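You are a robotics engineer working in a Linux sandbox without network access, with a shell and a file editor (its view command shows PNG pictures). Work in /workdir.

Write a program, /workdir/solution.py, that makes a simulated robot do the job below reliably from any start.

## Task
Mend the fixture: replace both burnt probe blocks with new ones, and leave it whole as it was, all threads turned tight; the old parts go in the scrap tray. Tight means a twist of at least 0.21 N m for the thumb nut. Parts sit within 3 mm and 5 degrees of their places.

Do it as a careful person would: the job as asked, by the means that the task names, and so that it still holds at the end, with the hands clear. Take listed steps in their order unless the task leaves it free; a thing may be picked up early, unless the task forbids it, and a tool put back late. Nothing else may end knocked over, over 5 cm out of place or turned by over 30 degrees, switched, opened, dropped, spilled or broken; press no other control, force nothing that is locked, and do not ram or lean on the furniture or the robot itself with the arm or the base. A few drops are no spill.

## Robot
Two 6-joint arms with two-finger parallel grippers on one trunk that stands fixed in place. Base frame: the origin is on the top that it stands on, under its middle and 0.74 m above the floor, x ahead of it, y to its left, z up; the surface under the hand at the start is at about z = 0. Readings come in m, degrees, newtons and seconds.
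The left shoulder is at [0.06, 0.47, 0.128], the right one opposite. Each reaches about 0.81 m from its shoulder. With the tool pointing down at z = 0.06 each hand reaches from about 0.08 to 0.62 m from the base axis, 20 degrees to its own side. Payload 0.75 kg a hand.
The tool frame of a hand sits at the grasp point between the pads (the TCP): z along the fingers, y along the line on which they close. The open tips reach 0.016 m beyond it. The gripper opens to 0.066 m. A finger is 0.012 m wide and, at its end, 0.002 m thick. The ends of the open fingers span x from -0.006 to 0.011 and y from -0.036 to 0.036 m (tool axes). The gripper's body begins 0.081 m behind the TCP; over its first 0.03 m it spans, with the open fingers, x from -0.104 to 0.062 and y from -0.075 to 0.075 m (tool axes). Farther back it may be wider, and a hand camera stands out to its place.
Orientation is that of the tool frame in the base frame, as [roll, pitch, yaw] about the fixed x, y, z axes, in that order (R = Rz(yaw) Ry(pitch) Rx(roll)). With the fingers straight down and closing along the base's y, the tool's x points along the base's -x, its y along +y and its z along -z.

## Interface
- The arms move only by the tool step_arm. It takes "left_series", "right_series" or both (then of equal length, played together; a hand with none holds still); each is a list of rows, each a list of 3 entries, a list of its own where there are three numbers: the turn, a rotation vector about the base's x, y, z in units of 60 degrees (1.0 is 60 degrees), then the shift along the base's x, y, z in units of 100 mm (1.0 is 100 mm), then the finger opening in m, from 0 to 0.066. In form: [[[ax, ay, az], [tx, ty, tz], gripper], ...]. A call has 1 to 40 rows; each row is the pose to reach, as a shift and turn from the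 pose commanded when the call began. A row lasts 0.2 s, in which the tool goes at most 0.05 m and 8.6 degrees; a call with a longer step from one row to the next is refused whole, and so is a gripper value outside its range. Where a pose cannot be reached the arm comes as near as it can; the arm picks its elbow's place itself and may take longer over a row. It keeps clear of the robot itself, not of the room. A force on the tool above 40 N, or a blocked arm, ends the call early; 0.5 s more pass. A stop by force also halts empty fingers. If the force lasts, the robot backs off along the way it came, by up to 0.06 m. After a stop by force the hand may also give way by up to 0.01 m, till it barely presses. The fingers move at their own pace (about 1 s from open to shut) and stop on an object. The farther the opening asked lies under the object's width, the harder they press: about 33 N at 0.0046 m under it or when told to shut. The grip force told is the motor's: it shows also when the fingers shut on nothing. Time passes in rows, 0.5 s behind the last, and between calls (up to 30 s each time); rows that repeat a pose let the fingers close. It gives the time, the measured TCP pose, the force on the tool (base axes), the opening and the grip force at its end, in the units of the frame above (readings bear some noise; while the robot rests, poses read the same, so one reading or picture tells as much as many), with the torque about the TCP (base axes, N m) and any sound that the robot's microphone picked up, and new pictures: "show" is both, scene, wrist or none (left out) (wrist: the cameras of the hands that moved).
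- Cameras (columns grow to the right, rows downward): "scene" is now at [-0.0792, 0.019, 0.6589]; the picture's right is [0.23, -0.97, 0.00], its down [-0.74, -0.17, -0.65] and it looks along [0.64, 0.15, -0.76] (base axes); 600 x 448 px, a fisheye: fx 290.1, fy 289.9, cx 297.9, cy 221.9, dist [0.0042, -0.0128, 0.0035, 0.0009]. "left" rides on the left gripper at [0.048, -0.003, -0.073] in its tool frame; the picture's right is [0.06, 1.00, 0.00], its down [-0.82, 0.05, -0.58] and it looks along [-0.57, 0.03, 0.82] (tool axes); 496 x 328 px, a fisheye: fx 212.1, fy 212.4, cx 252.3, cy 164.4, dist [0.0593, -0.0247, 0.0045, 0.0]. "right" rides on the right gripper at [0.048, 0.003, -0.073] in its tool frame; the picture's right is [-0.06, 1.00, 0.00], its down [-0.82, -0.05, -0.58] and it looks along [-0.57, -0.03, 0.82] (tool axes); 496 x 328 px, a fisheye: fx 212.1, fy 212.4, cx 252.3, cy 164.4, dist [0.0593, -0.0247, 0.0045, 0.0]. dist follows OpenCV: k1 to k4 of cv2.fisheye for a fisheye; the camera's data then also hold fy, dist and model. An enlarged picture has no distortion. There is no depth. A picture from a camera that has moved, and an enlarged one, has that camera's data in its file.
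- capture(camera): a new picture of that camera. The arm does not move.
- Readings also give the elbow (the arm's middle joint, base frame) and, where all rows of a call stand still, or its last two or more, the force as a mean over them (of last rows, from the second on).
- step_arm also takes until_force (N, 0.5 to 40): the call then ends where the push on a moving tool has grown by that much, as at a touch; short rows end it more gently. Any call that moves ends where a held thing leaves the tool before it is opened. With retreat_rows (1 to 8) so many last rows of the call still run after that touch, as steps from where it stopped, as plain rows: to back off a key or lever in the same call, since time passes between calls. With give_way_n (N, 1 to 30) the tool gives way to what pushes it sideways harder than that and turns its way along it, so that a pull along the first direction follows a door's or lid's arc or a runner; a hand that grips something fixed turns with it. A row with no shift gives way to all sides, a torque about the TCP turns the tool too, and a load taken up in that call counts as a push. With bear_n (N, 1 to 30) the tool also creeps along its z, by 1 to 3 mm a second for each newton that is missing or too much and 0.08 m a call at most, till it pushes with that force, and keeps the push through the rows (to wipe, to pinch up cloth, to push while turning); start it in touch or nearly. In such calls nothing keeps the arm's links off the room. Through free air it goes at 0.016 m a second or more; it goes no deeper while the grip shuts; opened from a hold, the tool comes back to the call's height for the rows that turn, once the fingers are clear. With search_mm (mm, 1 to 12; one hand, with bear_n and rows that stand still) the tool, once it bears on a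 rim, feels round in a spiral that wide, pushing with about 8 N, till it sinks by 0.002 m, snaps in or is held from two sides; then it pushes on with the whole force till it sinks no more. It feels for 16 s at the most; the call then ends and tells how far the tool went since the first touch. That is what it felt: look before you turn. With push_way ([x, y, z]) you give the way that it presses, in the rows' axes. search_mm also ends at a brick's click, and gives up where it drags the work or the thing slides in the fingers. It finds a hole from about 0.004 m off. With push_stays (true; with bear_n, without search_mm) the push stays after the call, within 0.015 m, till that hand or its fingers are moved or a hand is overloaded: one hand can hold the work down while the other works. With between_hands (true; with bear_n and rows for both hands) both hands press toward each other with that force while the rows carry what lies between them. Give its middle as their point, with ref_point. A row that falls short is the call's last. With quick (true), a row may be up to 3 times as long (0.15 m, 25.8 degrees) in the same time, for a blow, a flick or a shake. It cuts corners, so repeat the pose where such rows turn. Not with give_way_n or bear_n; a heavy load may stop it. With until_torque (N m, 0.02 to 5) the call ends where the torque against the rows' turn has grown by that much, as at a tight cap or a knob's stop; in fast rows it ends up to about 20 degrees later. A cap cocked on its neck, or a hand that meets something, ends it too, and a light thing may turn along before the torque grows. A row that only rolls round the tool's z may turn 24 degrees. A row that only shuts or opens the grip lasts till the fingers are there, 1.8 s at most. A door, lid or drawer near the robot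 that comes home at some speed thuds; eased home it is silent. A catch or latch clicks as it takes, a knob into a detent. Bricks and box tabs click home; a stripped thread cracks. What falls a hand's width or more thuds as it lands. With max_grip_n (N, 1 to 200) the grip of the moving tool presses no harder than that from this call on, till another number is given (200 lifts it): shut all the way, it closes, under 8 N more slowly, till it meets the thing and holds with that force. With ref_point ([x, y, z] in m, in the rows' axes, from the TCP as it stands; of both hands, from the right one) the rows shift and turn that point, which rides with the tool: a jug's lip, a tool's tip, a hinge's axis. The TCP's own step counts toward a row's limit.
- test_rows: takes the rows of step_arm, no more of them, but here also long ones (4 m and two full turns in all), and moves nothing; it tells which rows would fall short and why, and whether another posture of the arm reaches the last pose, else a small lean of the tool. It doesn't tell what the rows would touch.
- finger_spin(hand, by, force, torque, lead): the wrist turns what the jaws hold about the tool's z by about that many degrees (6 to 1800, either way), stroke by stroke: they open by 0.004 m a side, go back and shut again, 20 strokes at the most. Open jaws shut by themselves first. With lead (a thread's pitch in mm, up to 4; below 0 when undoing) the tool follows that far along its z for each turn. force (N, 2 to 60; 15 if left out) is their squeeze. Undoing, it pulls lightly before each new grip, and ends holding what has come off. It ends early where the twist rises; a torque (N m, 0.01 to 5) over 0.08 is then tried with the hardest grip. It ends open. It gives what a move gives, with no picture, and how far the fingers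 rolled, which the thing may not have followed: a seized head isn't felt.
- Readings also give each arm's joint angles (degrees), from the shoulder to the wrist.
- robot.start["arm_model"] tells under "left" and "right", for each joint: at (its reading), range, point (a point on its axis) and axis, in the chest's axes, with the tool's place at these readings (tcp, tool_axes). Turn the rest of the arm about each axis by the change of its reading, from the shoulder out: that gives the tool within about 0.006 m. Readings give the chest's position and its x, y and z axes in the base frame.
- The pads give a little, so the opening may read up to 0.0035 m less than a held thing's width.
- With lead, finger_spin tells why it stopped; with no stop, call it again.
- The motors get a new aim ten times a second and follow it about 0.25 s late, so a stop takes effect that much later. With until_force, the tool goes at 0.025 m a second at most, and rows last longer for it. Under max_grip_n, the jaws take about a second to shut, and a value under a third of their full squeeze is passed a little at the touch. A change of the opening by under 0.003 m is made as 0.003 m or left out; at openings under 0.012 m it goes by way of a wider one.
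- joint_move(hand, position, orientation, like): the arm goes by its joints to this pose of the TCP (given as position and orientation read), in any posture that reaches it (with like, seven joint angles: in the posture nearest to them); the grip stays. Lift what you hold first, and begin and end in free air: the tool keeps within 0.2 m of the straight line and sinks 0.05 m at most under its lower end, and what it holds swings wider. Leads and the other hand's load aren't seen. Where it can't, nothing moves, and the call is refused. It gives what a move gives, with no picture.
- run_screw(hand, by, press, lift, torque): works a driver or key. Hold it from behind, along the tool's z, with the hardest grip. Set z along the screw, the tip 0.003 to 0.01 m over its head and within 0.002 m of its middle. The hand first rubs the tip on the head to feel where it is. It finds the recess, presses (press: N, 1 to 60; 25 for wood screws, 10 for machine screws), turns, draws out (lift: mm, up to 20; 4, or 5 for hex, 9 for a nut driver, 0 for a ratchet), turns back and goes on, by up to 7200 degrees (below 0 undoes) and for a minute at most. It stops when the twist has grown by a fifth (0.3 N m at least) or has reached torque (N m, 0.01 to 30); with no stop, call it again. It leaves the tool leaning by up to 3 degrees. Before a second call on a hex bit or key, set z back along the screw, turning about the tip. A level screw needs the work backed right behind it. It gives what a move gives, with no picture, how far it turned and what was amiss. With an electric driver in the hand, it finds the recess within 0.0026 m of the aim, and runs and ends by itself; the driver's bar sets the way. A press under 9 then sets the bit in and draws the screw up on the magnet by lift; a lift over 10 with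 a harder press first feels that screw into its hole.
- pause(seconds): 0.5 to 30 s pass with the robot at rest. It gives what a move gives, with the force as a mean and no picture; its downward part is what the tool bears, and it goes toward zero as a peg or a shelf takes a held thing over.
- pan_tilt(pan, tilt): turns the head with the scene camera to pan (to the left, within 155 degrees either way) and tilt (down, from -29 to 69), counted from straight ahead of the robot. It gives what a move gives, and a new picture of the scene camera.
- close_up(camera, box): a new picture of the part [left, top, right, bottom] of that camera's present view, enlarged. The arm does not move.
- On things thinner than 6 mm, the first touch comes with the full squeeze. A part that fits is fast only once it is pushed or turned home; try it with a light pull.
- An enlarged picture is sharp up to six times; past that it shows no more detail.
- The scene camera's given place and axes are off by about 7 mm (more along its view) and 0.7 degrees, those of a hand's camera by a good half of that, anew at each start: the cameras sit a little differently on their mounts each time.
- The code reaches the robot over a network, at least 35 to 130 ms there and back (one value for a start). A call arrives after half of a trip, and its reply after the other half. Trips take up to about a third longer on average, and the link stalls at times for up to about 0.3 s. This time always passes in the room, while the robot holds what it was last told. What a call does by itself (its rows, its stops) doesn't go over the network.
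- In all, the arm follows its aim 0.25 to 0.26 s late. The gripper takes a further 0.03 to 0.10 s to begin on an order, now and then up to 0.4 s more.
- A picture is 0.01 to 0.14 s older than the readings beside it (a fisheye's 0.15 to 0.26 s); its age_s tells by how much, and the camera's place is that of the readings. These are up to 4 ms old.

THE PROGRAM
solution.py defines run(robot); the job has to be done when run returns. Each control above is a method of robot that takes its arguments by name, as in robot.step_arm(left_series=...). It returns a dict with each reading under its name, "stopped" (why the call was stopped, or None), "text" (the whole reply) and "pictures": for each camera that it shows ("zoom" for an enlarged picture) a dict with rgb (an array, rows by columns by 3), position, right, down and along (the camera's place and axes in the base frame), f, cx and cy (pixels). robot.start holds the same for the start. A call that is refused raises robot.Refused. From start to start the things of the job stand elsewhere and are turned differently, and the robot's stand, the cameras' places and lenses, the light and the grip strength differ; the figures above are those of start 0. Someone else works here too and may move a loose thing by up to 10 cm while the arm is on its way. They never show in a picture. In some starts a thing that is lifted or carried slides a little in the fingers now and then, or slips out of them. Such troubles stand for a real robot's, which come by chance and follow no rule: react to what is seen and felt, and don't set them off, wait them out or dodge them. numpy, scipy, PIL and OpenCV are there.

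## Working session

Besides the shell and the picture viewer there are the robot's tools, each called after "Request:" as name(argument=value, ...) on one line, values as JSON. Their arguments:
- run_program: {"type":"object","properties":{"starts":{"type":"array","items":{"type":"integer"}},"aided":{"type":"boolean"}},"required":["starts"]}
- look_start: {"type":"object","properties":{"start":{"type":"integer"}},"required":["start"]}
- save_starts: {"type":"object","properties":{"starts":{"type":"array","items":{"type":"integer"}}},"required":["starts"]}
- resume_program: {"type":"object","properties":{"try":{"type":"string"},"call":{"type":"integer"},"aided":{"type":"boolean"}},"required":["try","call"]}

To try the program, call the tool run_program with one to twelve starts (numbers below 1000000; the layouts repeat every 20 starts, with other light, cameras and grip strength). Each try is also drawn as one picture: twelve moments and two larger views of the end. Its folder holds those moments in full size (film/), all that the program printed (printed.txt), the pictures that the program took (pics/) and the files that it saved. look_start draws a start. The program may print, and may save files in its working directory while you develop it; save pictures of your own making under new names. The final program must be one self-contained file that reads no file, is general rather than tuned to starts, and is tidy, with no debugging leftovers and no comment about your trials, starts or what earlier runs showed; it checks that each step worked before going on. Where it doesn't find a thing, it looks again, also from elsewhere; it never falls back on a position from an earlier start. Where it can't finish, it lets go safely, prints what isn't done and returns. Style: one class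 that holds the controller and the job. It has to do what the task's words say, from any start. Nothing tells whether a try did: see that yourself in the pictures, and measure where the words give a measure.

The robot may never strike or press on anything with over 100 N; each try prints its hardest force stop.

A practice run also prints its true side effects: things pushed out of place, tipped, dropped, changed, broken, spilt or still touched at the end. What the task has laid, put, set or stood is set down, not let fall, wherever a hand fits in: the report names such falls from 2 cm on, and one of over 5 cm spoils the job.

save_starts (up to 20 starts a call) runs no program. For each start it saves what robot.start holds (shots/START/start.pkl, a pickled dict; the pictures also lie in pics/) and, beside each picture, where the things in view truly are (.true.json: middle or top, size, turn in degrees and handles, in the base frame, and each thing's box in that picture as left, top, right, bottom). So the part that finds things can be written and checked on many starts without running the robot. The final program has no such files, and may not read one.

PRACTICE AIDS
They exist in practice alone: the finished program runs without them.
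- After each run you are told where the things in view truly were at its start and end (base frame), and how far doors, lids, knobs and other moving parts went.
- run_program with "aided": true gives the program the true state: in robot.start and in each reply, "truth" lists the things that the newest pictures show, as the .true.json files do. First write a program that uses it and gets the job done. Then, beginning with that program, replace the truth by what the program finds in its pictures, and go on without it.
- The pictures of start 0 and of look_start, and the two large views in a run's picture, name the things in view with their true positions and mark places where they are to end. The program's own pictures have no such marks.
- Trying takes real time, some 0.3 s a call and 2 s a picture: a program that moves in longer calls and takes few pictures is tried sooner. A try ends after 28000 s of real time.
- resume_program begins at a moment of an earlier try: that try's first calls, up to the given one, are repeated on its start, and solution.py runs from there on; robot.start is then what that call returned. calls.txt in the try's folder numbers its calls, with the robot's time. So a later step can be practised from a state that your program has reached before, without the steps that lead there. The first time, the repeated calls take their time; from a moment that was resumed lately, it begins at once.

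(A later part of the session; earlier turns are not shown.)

```bash
cd /workdir && wc -l dev/*.py
```

```text
  408 dev/a_geom.py
  351 dev/b_robot.py
    6 dev/build.py
  507 dev/c_job.py
   42 dev/ctl.py
    4 dev/full.py
  100 dev/hooks.py
   34 dev/lib.py
   15 dev/mont.py
   13 dev/plot.py
   10 dev/stat.py
  170 dev/vis.py
   20 dev/x1.py
   18 dev/x10.py
   11 dev/x11.py
    8 dev/x12.py
   28 dev/x13.py
   35 dev/x2.py
   31 dev/x3.py
   16 dev/x4.py
   18 dev/x5.py
   11 dev/x6.py
   18 dev/x7.py
   14 dev/x8.py
   16 dev/x9.py
 1904 total
```

```bash
cd /workdir && cat dev/a_geom.py
```

```text
"""Mend the probe fixture: take it apart, swap the burnt probe blocks, and build it up again.

The arms are soft and their readings are off by some degrees, so every fine move is measured with
the hand's camera: edge models of the fingers, the fixture and the parts are fitted to its pictures.
Poses are 4 x 4 matrices, lengths are in metres.
"""
import cv2
import numpy as np
from numpy.linalg import inv, norm
from scipy.ndimage import gaussian_filter1d, uniform_filter1d
from scipy.optimize import least_squares
from scipy.spatial.transform import Rotation


# ---------------------------------------------------------------------------------------- geometry

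def pose(position=(0, 0, 0), axes=None):
    T = np.eye(4)
    T[:3, 3] = position
    if axes is not None:
        T[:3, :3] = axes
    return T


def shift(x=0.0, y=0.0, z=0.0):
    return pose((x, y, z))


def spin(degrees):
    """A turn about z."""
    return twist([0, 0, 0, 0, 0, np.radians(degrees)])


def twist(v):
    return pose(v[:3], cv2.Rodrigues(np.array(v[3:], float))[0])


def untwist(T):
    return np.r_[T[:3, 3], Rotation.from_matrix(T[:3, :3]).as_rotvec()]


def gap(A, B):
    """The shift and the turn, in base axes, that take pose B to pose A."""
    return np.r_[A[:3, 3] - B[:3, 3], Rotation.from_matrix(A[:3, :3] @ B[:3, :3].T).as_rotvec()]


def distance(A, B):
    """How far apart two poses are, seen from above."""
    return norm(A[:2, 3] - B[:2, 3])


def moved(T, v):
    return pose(T[:3, 3] + v[:3], twist(v)[:3, :3] @ T[:3, :3])


def at_height(T, z):
    return pose((T[0, 3], T[1, 3], z), T[:3, :3])


def apply(T, points):
    return np.asarray(points) @ T[:3, :3].T + T[:3, 3]


def heading(T):
    return np.degrees(np.arctan2(T[1, 0], T[0, 0]))


def lean(T):
    """Degrees between the z axis and the vertical."""
    return np.degrees(np.arccos(min(1.0, abs(T[2, 2]))))


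def wrap(degrees, period=360):
    return (degrees + period / 2) % period - period / 2


def grid(*axes):
    return np.stack(np.meshgrid(*axes, indexing="ij"), -1).reshape(-1, len(axes))


def span(limit, step):
    n = int(round(limit / step))
    return np.arange(-n, n + 1) * step


def twists(vectors):
    T = np.tile(np.eye(4), (len(vectors), 1, 1))
    T[:, :3, 3] = vectors[:, :3]
    T[:, :3, :3] = Rotation.from_rotvec(vectors[:, 3:]).as_matrix()
    return T


def spread(mm, degrees):
    """Six standard deviations of a pose, from one or three in millimetres and in degrees."""
    return np.r_[np.ones(3) * mm / 1000, np.radians(np.ones(3) * degrees)]


# ------------------------------------------------------------------------------------------ shapes

def rect(size_x, size_y, x=0.0, y=0.0):
    return np.array([[-1, -1], [1, -1], [1, 1], [-1, 1]]) * [size_x / 2, size_y / 2] + [x, y]


def ring(diameter, x=0.0, y=0.0, corners=16):
    a = (np.arange(corners) + 0.5) * 2 * np.pi / corners
    return np.c_[np.cos(a), np.sin(a)] * diameter / 2 + [x, y]


def prism(outline, z0, z1, hue, holes=(), foot=True, upper=None):
    """A convex solid. One without a hue only hides things; without foot its lower edges aren't used."""
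    n = len(outline)
    i = np.arange(n)
    j = (i + 1) % n
    low = np.c_[outline, np.full(n, z0)]
    high = np.c_[outline if upper is None else upper, np.full(n, z1)]
    normals = np.cross(low[j] - low, high - low)
    normals /= norm(normals, axis=1)[:, None]
    planes = np.r_[np.c_[normals, -(normals * low).sum(1)], [[0, 0, 1, -z1], [0, 0, -1, z0]]]
    edges = [np.c_[high, high[j], i, np.full(n, n)], np.c_[low, high, i, (i - 1) % n]]
    if foot:
        edges.append(np.c_[low, low[j], i, np.full(n, n + 1)])
    return dict(hue=hue, planes=planes, edges=np.concatenate(edges), height=z1 - z0,
                middle=(low + high).mean(0) / 2, top=high.mean(0),
                holes=[np.c_[h, np.full(len(h), z1)] for h in holes])


def placed(solids, T):
    """The solids, moved by T."""
    back = inv(T)
    return [dict(s, planes=s["planes"] @ back, middle=apply(T, s["middle"]), top=apply(T, s["top"]),
                 edges=np.c_[apply(T, s["edges"][:, :3]), apply(T, s["edges"][:, 3:6]), s["edges"][:, 6:]],
                 holes=[apply(T, h) for h in s["holes"]]) for s in solids]


def unseen(solids):
    return [dict(s, hue=None) for s in solids]


def finger_tips(opening, length=0.024, margin=0.0):
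    """The tapering ends of both fingers, in the tool frame."""
    solids = []
    for side in (-1, 1):
        cuts = []
        for back in (length, 0.0):
            x0, x1 = -0.0013 - 0.357 * back - margin, 0.0087 + 0.196 * back + margin
            y0, y1 = -0.00015 + 0.099 * back - margin, 0.00146 + 0.45 * back + margin
            cuts.append(rect(x1 - x0, y1 - y0, (x0 + x1) / 2, side * (opening + y0 + y1) / 2))
        solids.append(prism(cuts[0], TIP - length, TIP + margin, "dark", foot=False, upper=cuts[1]))
    return solids


def gripper(opening):
    """What the gripper hides from its own camera."""
    knuckles = [prism(rect(0.03, 0.07, 0.017, side * (opening / 2 + 0.041)), -0.055, -0.032, None)
                for side in (-1, 1)]
    return unseen(finger_tips(opening, 0.065, 0.0004)) + knuckles


TIP = 0.016                       # the finger tips lie this far beyond the TCP
DOWN = np.diag([-1.0, 1, -1, 1])  # a tool that points down
STUDS = (-0.07, 0.07)             # along the fixture
POCKETS = (-0.034, 0.0, 0.034)
PITCH = 0.00125

BASE = ([prism(rect(0.11, 0.2), 0.0, 0.0295, "pale"), prism(rect(0.043, 0.099), 0.03, 0.038, "dark")]
        + [prism(ring(0.018, 0, y, 8), 0.03, 0.049, None) for y in STUDS]
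        + [prism(ring(0.008, 0, y, 6), 0.049, 0.079, None) for y in STUDS])
WINDOWS = [ring(0.023, 0, y) for y in POCKETS]
STUD_HOLES = [ring(0.009, 0, y, 8) for y in STUDS]


def block_shape(hue):
    return [prism(rect(0.036, 0.024), 0, 0.018, hue), prism(rect(0.018, 0.011), 0.018, 0.038, None)]


# Each part has its origin under its middle and is gripped across its x. Heights in the fixture: entry,
# where it first meets it; stop, where it comes to rest when put on; seat, where it belongs.
# hold is the height above its underside at which the finger tips take it.
KINDS = {
    "nut": dict(solids=[prism(ring(0.0305, corners=12), 0, 0.016, "gold", [ring(0.0088, corners=8)], foot=False)],
                hue="gold", size=(0.03, 0.03, 0.016), period=30,
                entry=0.08, stop=0.0745, seat=0.067, hold=0.005, opening=0.044),
    "nest plate": dict(solids=[prism(rect(0.054, 0.176), 0, 0.010, "blue", WINDOWS + STUD_HOLES)],
                       hue="blue", size=(0.054, 0.176, 0.010), period=180,
                       entry=0.08, stop=0.057, seat=0.057, hold=0.0015, opening=0.066),
    "guide plate": dict(solids=[prism(rect(0.05, 0.176), 0, 0.008, "gold", WINDOWS + STUD_HOLES)],
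                        hue="gold", size=(0.05, 0.176, 0.008), period=180,
                        entry=0.08, stop=0.049, seat=0.049, hold=0.0015, opening=0.066),
    "block": dict(solids=block_shape("pale"), hue="pale", size=(0.036, 0.024, 0.018), period=180,
                  entry=0.049, stop=0.03, seat=0.03, hold=0.0095, opening=0.05),
    "burnt block": dict(solids=block_shape("brown"), hue="brown", size=(0.036, 0.024, 0.018), period=180,
                        entry=0.049, stop=0.03, seat=0.03, hold=0.01, opening=0.05),
}
SCRAP_TRAY = dict(solids=[prism(rect(0.112, 0.142), 0, 0.025, "red", foot=False, upper=rect(0.12, 0.15))],
                  kind="scrap tray", hue="red", size=(0.12, 0.15, 0.025))
TRAY_FLOOR = 0.004


# ---------------------------------------------------------------------------------------- pictures

def camera_pose(picture):
    u, _, v = np.linalg.svd(np.array([picture["right"], picture["down"], picture["along"]]).T)
    return pose(picture["position"], u @ v)


def project(picture, points):
    """Pixels of points that are given in the camera's frame."""
    x, y, z = np.moveaxis(np.asarray(points, float), -1, 0)
    if "dist" in picture:
        r = np.hypot(x, y) + 1e-12
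        angle = np.arctan2(r, z)
        scale = angle * np.polyval(np.r_[picture["dist"][::-1], 1], angle ** 2) / r
    else:
        scale = 1 / np.maximum(z, 1e-4)
    return np.stack([picture["cx"] + picture["f"] * scale * x,
                     picture["cy"] + picture.get("fy", picture["f"]) * scale * y], -1)


def ramp(x, zero, one):
    return np.clip((x - zero) / (one - zero), 0, 1)


def hue_map(rgb, hue):
    """How well each pixel suits a hue, from 0 to 1."""
    rgb = np.asarray(rgb, np.float32)
    r, g, b = np.moveaxis(np.log(rgb + 8), -1, 0)
    if hue == "blue":
        return ramp(b - g, 0.12, 0.3) * ramp(b - r, 0.3, 0.5)
    if hue == "gold":
        return ramp(g - b, 0.25, 0.45) * ramp(r - g, -0.25, -0.08)
    if hue == "green":
        return ramp(g - r, 0.15, 0.3) * ramp(b - g, 0.08, -0.05)
    if hue == "red":
        return ramp(r - g, 0.55, 0.8) * ramp(g - b, 0.6, 0.4)
    if hue == "brown":
        return ramp(r - g, 0.08, 0.18) * ramp(r - g, 0.65, 0.5) * ramp(g - b, 0.02, 0.12) * ramp(g - b, 0.75, 0.55)
    if hue == "pale":
        return ramp(abs(r - g), 0.3, 0.18) * ramp(abs(b - g), 0.4, 0.27) * ramp(rgb.mean(-1), 45, 70)
    return ramp(rgb.mean(-1), 115, 90) * ramp(g - r, 0.33, 0.2) * ramp(b - r, 0.5, 0.35)


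def pixels(image, uv):
    uv = uv.astype(np.float32)
    return cv2.remap(image, uv[..., 0], uv[..., 1], cv2.INTER_LINEAR)


def hidden(points, eye, solids):
    """Which points have a solid between them and the eye."""
    out = np.zeros(len(points), bool)
    for solid in solids:
        planes = solid["planes"]
        a = points @ planes[:, :3].T + planes[:, 3]
        b = planes[:, :3] @ eye + planes[:, 3]
        t = a / np.where(abs(a - b) < 1e-12, 1e-12, a - b)
        enter = np.where((a > 0) & (b <= 0), t, 0).max(1)
        leave = np.where((a <= 0) & (b > 0), t, 1).min(1)
        out |= ~((a > 0) & (b > 0)).any(1) & (enter < leave)
    return out


def edge_points(solid, eye, step):
    """Rows of point, tangent, inward direction and a flag that marks the outline."""
    edges = solid["edges"]
    facing = solid["planes"] @ np.r_[eye, 1]
    one, other = facing[edges[:, 6].astype(int)], facing[edges[:, 7].astype(int)]
    outline = (one > 0) != (other > 0)
    broad = one * solid["height"] > 0.002 * norm(eye - solid["middle"])
    crease = (edges[:, 7] == len(facing) - 2) & (other > 0) & broad
    lines = [np.c_[edges[which, :6], np.tile(np.r_[inner, flag], (which.sum(), 1))]
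             for which, inner, flag in ((outline, solid["middle"], 1), (crease, solid["top"], 0))]
    if facing[-2] > 0:
        lines += [np.c_[h, np.roll(h, -1, 0), 3 * h - 2 * h.mean(0), np.zeros(len(h))] for h in solid["holes"]]
    lines = np.concatenate(lines)
    way = lines[:, 3:6] - lines[:, :3]
    length = norm(way, axis=1)
    n = np.maximum(1, np.round(length / step)).astype(int)
    k = np.repeat(np.arange(len(lines)), n)
    points = lines[k, :3] + way[k] * ((np.arange(len(k)) - (np.cumsum(n) - n)[k] + 0.5) / n[k])[:, None]
    inward = lines[k, 6:9] - points
    return np.c_[points, way[k] / length[k, None], inward / norm(inward, axis=1)[:, None], lines[k, 9]]


def visible_edges(view, solids, T, step):
    """The edge points of solids at pose T that a view shows, with their pixels and outward normals."""
    M = inv(view["camera"]) @ T
    eye = inv(M)[:3, 3]
    rows, hues = [], []
    for solid in solids:
        if solid["hue"]:
            e = edge_points(solid, eye, step)
            toward = eye - e[:, :3]
            near = e[:, :3] + 0.0008 * toward / norm(toward, axis=1)[:, None] + 0.0003 * e[:, 6:9]
            covered = hidden(near, eye, [s for s in solids if s is not solid])
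            e = e[~covered & ~hidden(apply(T, near), view["camera"][:3, 3], view["screens"])]
            rows.append(e)
            hues += [solid["hue"]] * len(e)
    e, hues = np.concatenate(rows), np.array(hues)
    local = apply(M, e[:, :3])
    uv = project(view, local)
    along = project(view, apply(M, e[:, :3] + 1e-4 * e[:, 3:6])) - uv
    inward = project(view, apply(M, e[:, :3] + 1e-4 * e[:, 6:9])) - uv
    normal = along[:, ::-1] * [-1, 1] / (norm(along, axis=1)[:, None] + 1e-12)
    normal *= np.where((inward * normal).sum(1) > 0, -1, 1)[:, None]
    shown = (local[:, 2] > 0.01) & (uv > 4).all(1) & (uv < np.array(view["rgb"].shape[1::-1]) - 5).all(1)
    return e[shown, :3], uv[shown], normal[shown], e[shown, 9] > 0, hues[shown]


def seek_edges(view, uv, normal, outline, hues, reach):
    """Search along the normals for edges with the right hue inside; gives offsets and scores."""
    s = span(reach + 5, 0.5)
    line = uv[:, None] + s[None, :, None] * normal[:, None]
    along = (normal[:, ::-1] * [-1, 1])[:, None]
    image = view["rgb"].astype(np.float32)
    profile = sum(pixels(image, line + k * along) for k in (-1, 0, 1)) / 3
    slope = 2 * norm(gaussian_filter1d(profile, 1.2, axis=1, order=1), axis=2)
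    suits = np.zeros(slope.shape)
    for hue in set(hues):
        suits[hues == hue] = hue_map(profile[hues == hue], hue)
    suits = uniform_filter1d(suits, 5, axis=1)
    inside = np.roll(suits, 5, 1)
    fall = np.maximum(inside - np.roll(suits, -5, 1), 0)
    gate = np.where(outline[:, None], np.maximum(fall, 0.15 * inside), (inside + fall) / 2)
    peak = (slope >= np.roll(slope, 1, 1)) & (slope > np.roll(slope, -1, 1)) & (slope > 4) & (abs(s) <= reach)
    score = peak * gate * slope / (slope + 12)
    i = np.arange(len(uv))
    j = np.clip((score * np.exp(-0.5 * (s / reach) ** 2)).argmax(1), 1, len(s) - 2)
    before, at, after = slope[i, j - 1], slope[i, j], slope[i, j + 1]
    return s[j] + 0.25 * np.clip((before - after) / np.minimum(before - 2 * at + after, -1e-6), -2, 2), score[i, j]


def outline_scores(view, solids, T, candidates, blur=3.0):
    """For candidate poses near T: how well the outline parts the solids' hue from its surroundings."""
    points, _, normal, outline, hues = visible_edges(view, solids, T, 0.004)
    score = np.zeros(len(candidates))
    M = inv(view["camera"]) @ candidates
    for hue in set(hues[outline]):
        k = outline & (hues == hue)
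        uv = project(view, points[k] @ M[:, :3, :3].transpose(0, 2, 1) + M[:, None, :3, 3])
        suits = cv2.GaussianBlur(hue_map(view["rgb"], hue).astype(np.float32), (0, 0), blur)
        score += (pixels(suits, uv - 1.5 * blur * normal[k]) - pixels(suits, uv + 1.5 * blur * normal[k])).sum(1)
    return score / max(outline.sum(), 10)


def fit(sights, prior, sigma, start=None, reach=12, step=0.003):
    """Fit one pose to the edges in sights, a list of (view, solids).

    Gives the pose, the share of edge points that agree with it, and what the pictures tell of it
    (an information matrix in its own axes).
    """
    T = prior if start is None else start
    stiffness = np.diag(sigma ** -2.0)
    for r in [reach * 0.55 ** k for k in range(8) if reach * 0.55 ** k > 2.6] + [2.5, 2.5]:
        found, scores = [], []
        for view, solids in sights:
            points, uv, normal, outline, hues = visible_edges(view, solids, T, step)
            if len(points):
                offset, score = seek_edges(view, uv, normal, outline, hues, r)
                found.append((view, inv(view["camera"]), points, normal, (uv * normal).sum(1) + offset))
                scores.append(score)
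        if sum(map(len, scores)) < 12:
            return T, 0.0, np.zeros((6, 6))
        scores = np.concatenate(scores)

        def misses(at):
            return np.concatenate([(project(v, apply(back @ at, p)) * n).sum(1) - o for v, back, p, n, o in found])

        for scale in (r / 1.5, r / 2.5, r / 4):
            e = misses(T)
            J = np.stack([(misses(T @ twist(d)) - e) / 1e-5 for d in np.eye(6) * 1e-5], 1)
            weight = scores / (1 + (e / scale) ** 2) ** 2 / (2 * max(scale, 0.6)) ** 2
            information = J.T @ (J * weight[:, None])
            pull = J.T @ (weight * e) + stiffness @ untwist(inv(prior) @ T)
            T = T @ twist(-np.linalg.solve(information + stiffness, pull))
    return T, float(np.mean((abs(misses(T)) < 1.3) & (scores > 0.08))), information


def plan_view(view, z):
    """The picture, laid onto the level z and sampled on MAP."""
    local = apply(inv(view["camera"]), np.dstack([MAP, np.full(MAP.shape[:2], z)]))
    return pixels(view["rgb"], np.where(local[..., 2:] > 0.01, project(view, local), -9))


CELL = 0.002
MAP = np.stack(np.meshgrid(np.arange(-0.1, 0.7, CELL), np.arange(-0.6, 0.6, CELL), indexing="ij"), -1)


def patches(view, hue, z, least, most):
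    """Poses (x across, y along) of the patches of a hue on level z whose area lies between two bounds."""
    mask = (hue_map(plan_view(view, z), hue) > 0.5).astype(np.uint8)
    out = []
    for contour in cv2.findContours(mask, cv2.RETR_EXTERNAL, cv2.CHAIN_APPROX_SIMPLE)[0]:
        (column, row), (wide, high), angle = cv2.minAreaRect(contour)
        if least < (wide + 1) * (high + 1) * CELL ** 2 < most:
            x, y = MAP[0, 0] + np.array([row, column]) * CELL
            out.append(shift(x, y) @ spin(wrap((0 if wide > high else 90) - angle, 180)))
    return out


def disc(radius):
    return cv2.getStructuringElement(cv2.MORPH_ELLIPSE, (2 * int(radius / CELL) + 1,) * 2)


def mark(mask, T, outline):
    """Fill an outline, given in the frame T, into a mask on MAP."""
    corners = (apply(T, np.c_[outline, np.zeros(len(outline))])[:, :2] - MAP[0, 0]) / CELL
    return cv2.fillPoly(mask, [np.round(corners[:, ::-1]).astype(np.int32)], 1)
```

```bash
cd /workdir && cat dev/b_robot.py
```

```text
# ----------------------------------------------------------------------------------------- the job

JOINTS = [0, 1, 3, 4, 5, 6]       # those of the seven readings that move
SIDE = {"left": 1, "right": -1}
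WIDE = [98, 0, 398, 300]          # the part of a hand camera's view that holds the work
TRAVEL = 0.13                     # height of the TCP between places
REACH = 0.565                     # of an upright tool at that height, from the arm's foot
GAZES = ((0, 58), (20, 50), (-20, 50), (0, 40))   # pan and tilt of the head
LOW, HIGH = -168, 162             # the wrist's angles at the ends of a stroke
LEAD = PITCH * (HIGH - LOW) / 360
TWIST = 0.38                      # N m at the wrist for a tight nut, with room for friction and noise


class Trouble(Exception):
    """A step didn't work out."""


class FixtureRepair:
    """The controller of both arms, and the job."""

    def __init__(self, robot):
        self.robot = robot
        self.state = robot.start
        self.lens = {name: p for name, p in robot.start["pictures"].items()}
        self.hands = {}
        for hand in SIDE:
            model = robot.start["arm_model"][hand]
            chest = np.array(robot.start["chest position"])
            axes = np.array(model["axis"])[JOINTS]
            u, _, v = np.linalg.svd(np.array(model["tool_axes"]).T)
            self.hands[hand] = dict(
                axes=axes / norm(axes, axis=1)[:, None], points=np.array(model["point"])[JOINTS] + chest,
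                zero=np.radians(model["at"])[JOINTS], limits=np.radians(model["range"])[JOINTS],
                home=pose(model["tcp"] + chest, u @ v),
                mount=inv(self.reading(hand)) @ camera_pose(self.lens[hand]),
                errors=np.zeros(9), sightings=[], local=np.eye(4), rest=self.reading(hand),
                sag=np.zeros(3), opening=0.066, part=None, grasp=None)
        self.head = np.eye(4)
        self.fixture = self.block_tray = None
        self.scrap_tray = dict(SCRAP_TRAY, pose=None, seen=True)
        self.mat = self.tall = None
        self.parts = []

    # -- readings and kinematics

    def call(self, control, **arguments):
        try:
            reply = getattr(self.robot, control)(**arguments)
        except self.robot.Refused as refusal:
            raise Trouble(str(refusal)) from None
        if "left_position" in reply:
            self.state = reply
        return reply

    def reading(self, hand):
        axes = Rotation.from_euler("xyz", self.state[hand + "_orientation"], degrees=True).as_matrix()
        return pose(self.state[hand + "_position"], axes)

    def joints(self, hand):
        return np.radians(self.state[hand + "_joint angles"])[JOINTS]

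    def wrist(self, hand):
        """The last joint's angle, counted about the tool's z."""
        arm = self.hands[hand]
        return np.degrees(self.joints(hand)[5]) * np.sign(arm["axes"][5] @ arm["home"][:3, 2])

    def width(self, hand):
        return self.state[hand + "_grip_width"]

    def chain(self, hand, q):
        """The tool's pose and its Jacobian at these joint angles."""
        arm = self.hands[hand]
        T, axes, points = np.eye(4), [], []
        for axis, point, angle in zip(arm["axes"], arm["points"], q - arm["zero"]):
            axes.append(T[:3, :3] @ axis)
            points.append(apply(T, point))
            turn = cv2.Rodrigues(axis * angle)[0]
            T = T @ pose(point - turn @ point, turn)
        T = T @ arm["home"]
        return T, np.c_[np.cross(axes, T[:3, 3] - points), axes].T

    def corrected(self, hand, q, reading, errors):
        """Where the tool truly is, given six joint offsets and three of the arm's foot."""
        return pose(errors[6:]) @ self.chain(hand, q + errors[:6])[0] @ inv(self.chain(hand, q)[0]) @ reading

    def tool(self, hand):
        arm = self.hands[hand]
        return arm["local"] @ self.corrected(hand, self.joints(hand), self.reading(hand), arm["errors"])

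    def solve(self, hand, target):
        """The joint readings that bring the tool to the target, and how far it stays short."""
        arm = self.hands[hand]
        goal = pose(-arm["errors"][6:]) @ inv(arm["local"]) @ target
        x, y = goal[:2, 3] - arm["points"][0, :2]
        azimuth = np.degrees(np.arctan2(y, x))
        roll = wrap(heading(goal @ DOWN) - azimuth) * SIDE[hand]
        q = np.radians([-SIDE[hand] * azimuth, 10, 90, 0, 80, roll])
        for _ in range(30):
            T, J = self.chain(hand, q + arm["errors"][:6])
            miss = gap(goal, T)
            if norm(miss) < 1e-5:
                break
            q = q + np.clip(np.linalg.solve(J.T @ J + 1e-5 * np.eye(6), J.T @ miss), -0.3, 0.3)
            q = np.clip(q, np.maximum(arm["limits"][:, 0], [-9, -9, 0.35, -9, -9, -9]), arm["limits"][:, 1])
        return q, norm(miss)

    def radius(self, hand, T):
        return norm(T[:2, 3] - self.hands[hand]["points"][0, :2])

    def nearer(self, T):
        return min(SIDE, key=lambda hand: self.radius(hand, T) + 0.002 * SIDE[hand])

    # -- motion

    def play(self, hand, steps, **options):
        """Run rows of shifts and turns; rest follows where the tool would be without friction."""
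        arm, steps = self.hands[hand], np.array(steps)
        rows = [[(v[3:] / np.radians(60)).tolist(), (v[:3] * 10).tolist(), arm["opening"]] for v in steps]
        reply = self.call("step_arm", **{hand + "_series": rows}, **options)
        short = "out of reach" in reply["text"]
        arm["rest"] = moved(arm["rest"], steps[-1])
        if reply["stopped"] or short:
            arm["rest"] = shift(z=-0.02 * self.radius(hand, self.reading(hand))) @ self.reading(hand)
        if arm["part"] and not self.holds(hand, arm["part"]):
            raise Trouble(f"the {arm['part']['kind']} left the fingers")
        if short or (reply["stopped"] and not options):
            raise Trouble(reply["stopped"] or "a pose is out of reach")
        return reply

    def way_to(self, hand, target):
        """The shift and turn that the command needs for the tool to reach the target."""
        q, _ = self.solve(hand, target)
        goal = self.chain(hand, q)[0] @ inv(self.chain(hand, self.joints(hand))[0]) @ self.reading(hand)
        return gap(goal, self.hands[hand]["rest"])

    def move(self, hand, target, pace=0.03):
        """Go straight to the target; friction leaves the tool some millimetres off."""
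        now = self.tool(hand)
        q_from, q_to = self.joints(hand), self.solve(hand, target)[0]
        turn = SIDE[hand] * np.degrees((q_to[5] - q_from[5]) - (q_to[0] - q_from[0]))
        if abs(turn) > 150:
            halfway = pose((now[:3, 3] + target[:3, 3]) / 2) @ spin(heading(now @ DOWN) + turn / 2) @ DOWN
            self.move(hand, halfway, pace)
        way = self.way_to(hand, target)
        n = int(np.ceil(max(norm(way[:3]) / pace, np.degrees(norm(way[3:])) / 7, 1)))
        share = np.cumsum(np.r_[0.4, np.ones(n - 1), 0.6])
        share = share / share[-1]
        for first in range(0, len(share), 40):
            done = share[first - 1] if first else 0
            self.play(hand, np.outer(share[first:first + 40] - done, way))

    def dither(self, hand, path, sizes):
        """Follow a path while all joints swing to and fro, which frees them of their friction."""
        load = np.interp(self.radius(hand, self.reading(hand)), [0.3, 0.55], [0.55, 1.0])
        wave = self.chain(hand, self.joints(hand))[1] @ np.radians([0.25, load, -0.65, -0.4, 0.4, 0.3])
        self.play(hand, path + np.outer(sizes * (-1) ** np.arange(len(sizes)), wave))

    def shake(self, hand, way, pace=0.004, fade=12):
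        """A short, exact move."""
        n = int(np.clip(np.ceil(norm(way[:3]) / pace), 1, 24))
        sizes = np.r_[np.full(n, 2.0), np.linspace(2.2, 0.4, fade), 0]
        self.dither(hand, np.outer(np.minimum(np.arange(1, len(sizes) + 1) / n, 1), way), sizes)

    def settle(self, hand, target, across=0.001, height=0.002, tries=4, pace=0.004):
        """Bring the tool to a nearby target in free air, to within the given bounds."""
        arm = self.hands[hand]
        for attempt in range(tries):
            way = self.way_to(hand, target)
            if attempt and norm(way[:3]) < 0.002:
                way = 0.7 * way
            self.shake(hand, way, pace)
            arm["rest"] = self.reading(hand)
            miss = gap(target, self.tool(hand))
            if norm(miss[:2]) < across and abs(miss[2]) < height and norm(miss[3:]) < np.radians(0.6):
                return True
        return norm(miss[:2]) < 3 * across and abs(miss[2]) < 2 * height

    def roll(self, hand, angle, opening=None, rise=0.0, pace=22, **options):
        """Set the fingers, then turn the last joint to an angle, and no other joint with it."""
        arm = self.hands[hand]
        degrees = angle - self.wrist(hand)
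        n = int(np.ceil(abs(degrees) / pace + 1e-6))
        share = np.arange(1 if opening is None else 0, n + 1) / n
        arm["opening"] = arm["opening"] if opening is None else opening
        axis = arm["rest"][:3, 2] + arm["sag"]
        rest = shift(z=rise) @ arm["rest"] @ spin(degrees)
        reply = self.play(hand, np.outer(share, np.r_[0, 0, rise, axis / norm(axis) * np.radians(degrees)]), **options)
        if not reply["stopped"]:
            arm["rest"] = rest
        return reply

    def learn_sag(self, hand, angle):
        """Roll in free air; the tool's wobble tells how far it hangs off its commanded axis."""
        arm = self.hands[hand]
        before, degrees = self.reading(hand), angle - self.wrist(hand)
        arm["sag"] = np.zeros(3)
        self.roll(hand, angle)
        wobble = complex(*(self.reading(hand)[:3, 2] - before[:3, 2])[:2])
        off = wobble / (np.exp(-1j * np.radians(degrees)) - 1)
        arm["sag"] = np.clip([off.real, off.imag, 0], -0.04, 0.04)
        arm["rest"] = self.reading(hand)

    def grip(self, hand, opening):
        self.hands[hand]["opening"] = opening
        for _ in range(3):
            before = self.width(hand)
            self.play(hand, np.zeros((1, 6)))
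            if abs(self.width(hand) - opening) < 0.0015 or abs(self.width(hand) - before) < 0.0005:
                break
            if opening == 0 and self.state[hand + "_finger_force"] > 15:
                break

    def rise(self, hand, z=TRAVEL):
        for _ in range(3):
            now = self.tool(hand)
            if now[2, 3] > z - 0.004:
                break
            self.play(hand, np.outer(np.linspace(0, 1, 7)[1:], [0, 0, min(z - now[2, 3] + 0.004, 0.2), 0, 0, 0]))

    def go(self, hand, target):
        """Travel to a pose in free air, by way of a safe height."""
        self.rise(hand)
        if norm(gap(target, self.tool(hand))[:2]) > 0.02 and target[2, 3] < TRAVEL - 0.005:
            self.move(hand, at_height(target, TRAVEL))
        self.move(hand, target)

    def park(self, hand):
        spot = shift(0.24, 0.44 * SIDE[hand], 0.24) @ DOWN
        if norm(gap(spot, self.tool(hand))[:3]) > 0.03:
            self.rise(hand, 0.15)
            self.move(hand, spot, 0.04)

    def use(self, hand):
        """Get the other hand out of this one's way."""
        self.park("left" if hand == "right" else "right")

    # -- seeing

    def from_hand(self, hand, picture):
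        """A picture of the hand's camera with that camera's true pose, and the things that block its view."""
        arm, tool = self.hands[hand], self.tool(hand)
        screens = placed(gripper(self.width(hand)), tool)
        held = placed(arm["part"]["solids"], tool @ arm["grasp"]) if arm["part"] else []
        return dict(picture, camera=tool @ arm["mount"], screens=screens + held, fingers=screens)

    def hand_view(self, hand):
        return self.from_hand(hand, self.call("close_up", camera=hand, box=WIDE)["pictures"]["zoom"])

    def scene_view(self, gaze):
        if norm(np.subtract(self.state["head pan, tilt"], gaze)) > 2:
            self.call("pan_tilt", pan=gaze[0], tilt=gaze[1])
        picture = self.lens["scene"] = self.call("capture", camera="scene")["pictures"]["scene"]
        return dict(picture, camera=self.head @ camera_pose(picture), screens=[])

    def scene_detail(self, point, radius):
        """An enlarged part of the scene camera's view, round a point."""
        lens = self.lens["scene"]
        local = apply(inv(self.head @ camera_pose(lens)), point)
        half = np.clip(lens["f"] * radius / norm(local), 40, 150)
        middle = np.clip(project(lens, local), half, np.array(lens["rgb"].shape[1::-1]) - half)
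        box = [int(v) for v in np.r_[middle - half, middle + half]]
        picture = self.call("close_up", camera="scene", box=box)["pictures"]["zoom"]
        return dict(picture, camera=self.head @ camera_pose(picture), screens=[])

    def calibrate_camera(self, hand):
        """Find where the hand's camera sits, from the outlines of the fingers at two openings."""
        arm = self.hands[hand]
        sights = []
        for opening, box in ((0.03, [168, 70, 338, 240]), (0.066, [138, 40, 368, 270])):
            self.grip(hand, opening)
            picture = self.call("close_up", camera=hand, box=box)["pictures"]["zoom"]
            sights.append((dict(picture, camera=arm["mount"], screens=[]), finger_tips(self.width(hand))))
        steps = span(0.013, 0.001)
        candidates = twists(grid(steps, steps, steps, [0], [0], [0]))
        scores = sum(outline_scores(view, tips, np.eye(4), candidates) for view, tips in sights)
        T, share, _ = fit(sights, np.eye(4), spread(6, 0.25), candidates[scores.argmax()], 10, 0.001)
        if share > 0.7:
            arm["mount"] = inv(T) @ arm["mount"]
        return share > 0.7

    def stack(self, but=None):
        """The parts that are on the fixture, in its frame."""
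        return [solid for part in self.parts if part["fitted"] and part is not but
                for solid in placed(part["solids"], shift(z=part["raised"]) @ part["place"])]

    def sight_fixture(self, hand, view):
        """Measure the true pose of the hand against the fixture; improve the arm's model and the view by it."""
        arm, tool = self.hands[hand], self.tool(hand)
        solids = BASE + self.stack()
        fits = [fit([(view, solids)], self.fixture, spread(2, 0.6))] if len(arm["sightings"]) > 1 else []
        if not fits or fits[0][1] < 0.75:
            turns = twists(np.radians(grid([0], [0], [0], span(16, 2), span(16, 2), span(9, 3))))
            candidates = view["camera"] @ turns @ inv(view["camera"]) @ self.fixture
            best = candidates[outline_scores(view, solids, self.fixture, candidates, 4).argmax()]
            fits.append(fit([(view, solids)], self.fixture, spread(15, 6), best, 24))
        T, share, information = max(fits, key=lambda f: f[1])
        if share < 0.6:
            return False
        T = fit([(view, BASE + unseen(self.stack()))], T, spread(1, 0.3), reach=3)[0]  # the parts have some play
        true = self.fixture @ inv(T) @ tool
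        covariance = inv(information + np.diag(spread(20, 8) ** -2.0)) + np.diag(spread(0.3, 0.12) ** 2)
        arm["sightings"].append((self.joints(hand), self.reading(hand), true, np.linalg.cholesky(inv(covariance)).T))
        self.refit_arm(hand)
        arm["local"] = true @ inv(self.corrected(hand, self.joints(hand), self.reading(hand), arm["errors"]))
        view.update(self.from_hand(hand, view))
        return True

    def refit_arm(self, hand):
        arm = self.hands[hand]
        sigma = np.r_[np.radians([2, 1, 1, 6, 2.5, 4]), 0.006, 0.006, 0.003]
        sightings = arm["sightings"][:3] + arm["sightings"][3:][-7:]

        def misses(errors):
            return np.concatenate([errors / sigma] + [
                weight @ untwist(inv(self.fixture) @ true @ inv(self.corrected(hand, q, reading, errors)) @ self.fixture)
                for q, reading, true, weight in sightings])

        arm["errors"] = least_squares(misses, arm["errors"], x_scale=sigma, loss="soft_l1", max_nfev=8).x

    def find_fixture(self):
        """Find the fixture with the scene camera, and correct that camera's pose by it."""
        solids = BASE + self.stack()
        nearby = twists(grid(span(0.02, 0.004), span(0.02, 0.004), [0], [0], [0], np.radians(span(6, 3))))
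        for gaze in GAZES:
            view = self.scene_view(gaze)
            guesses = []
            for T in patches(view, "blue", 0.067, 0.004, 0.02):
                scores = outline_scores(view, solids, T, T @ nearby, 1.0)
                guesses.append((scores.max(), T @ nearby[scores.argmax()]))
            for _, guess in sorted(guesses, key=lambda g: -g[0])[:2]:
                view = self.scene_detail(apply(guess, (0, 0, 0.04)), 0.14)
                T, share, _ = fit([(view, solids)], guess, spread([20, 20, 8], [0.7, 0.7, 10]), reach=24)
                if share > 0.65:
                    ray = T[:3, 3] - view["camera"][:3, 3]
                    self.fixture = at_height(pose(T[:3, 3] - 0.3 * ray * T[2, 3] / ray[2]), 0) @ spin(heading(T))
                    self.head = self.fixture @ inv(T)
                    return
        raise Trouble("the fixture isn't in sight")

    def calibrate_arm(self, hand):
        """Look at the fixture from three poses, or more where it can't be made out."""
        side = SIDE[hand]
        self.use(hand)
        for x, y, z, turn in ((0, 0.11, 0.19, -90), (0, 0.14, 0.14, -65), (0, 0.07, 0.135, -90),
                              (0.02, 0.15, 0.2, -100), (0, 0.1, 0.16, -80)):
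            self.move(hand, self.fixture @ shift(x, side * y, z) @ spin(side * turn) @ DOWN)
            self.sight_fixture(hand, self.hand_view(hand))
            if len(self.hands[hand]["sightings"]) > 2:
                return
        raise Trouble("the fixture can't be made out from the hand")
```

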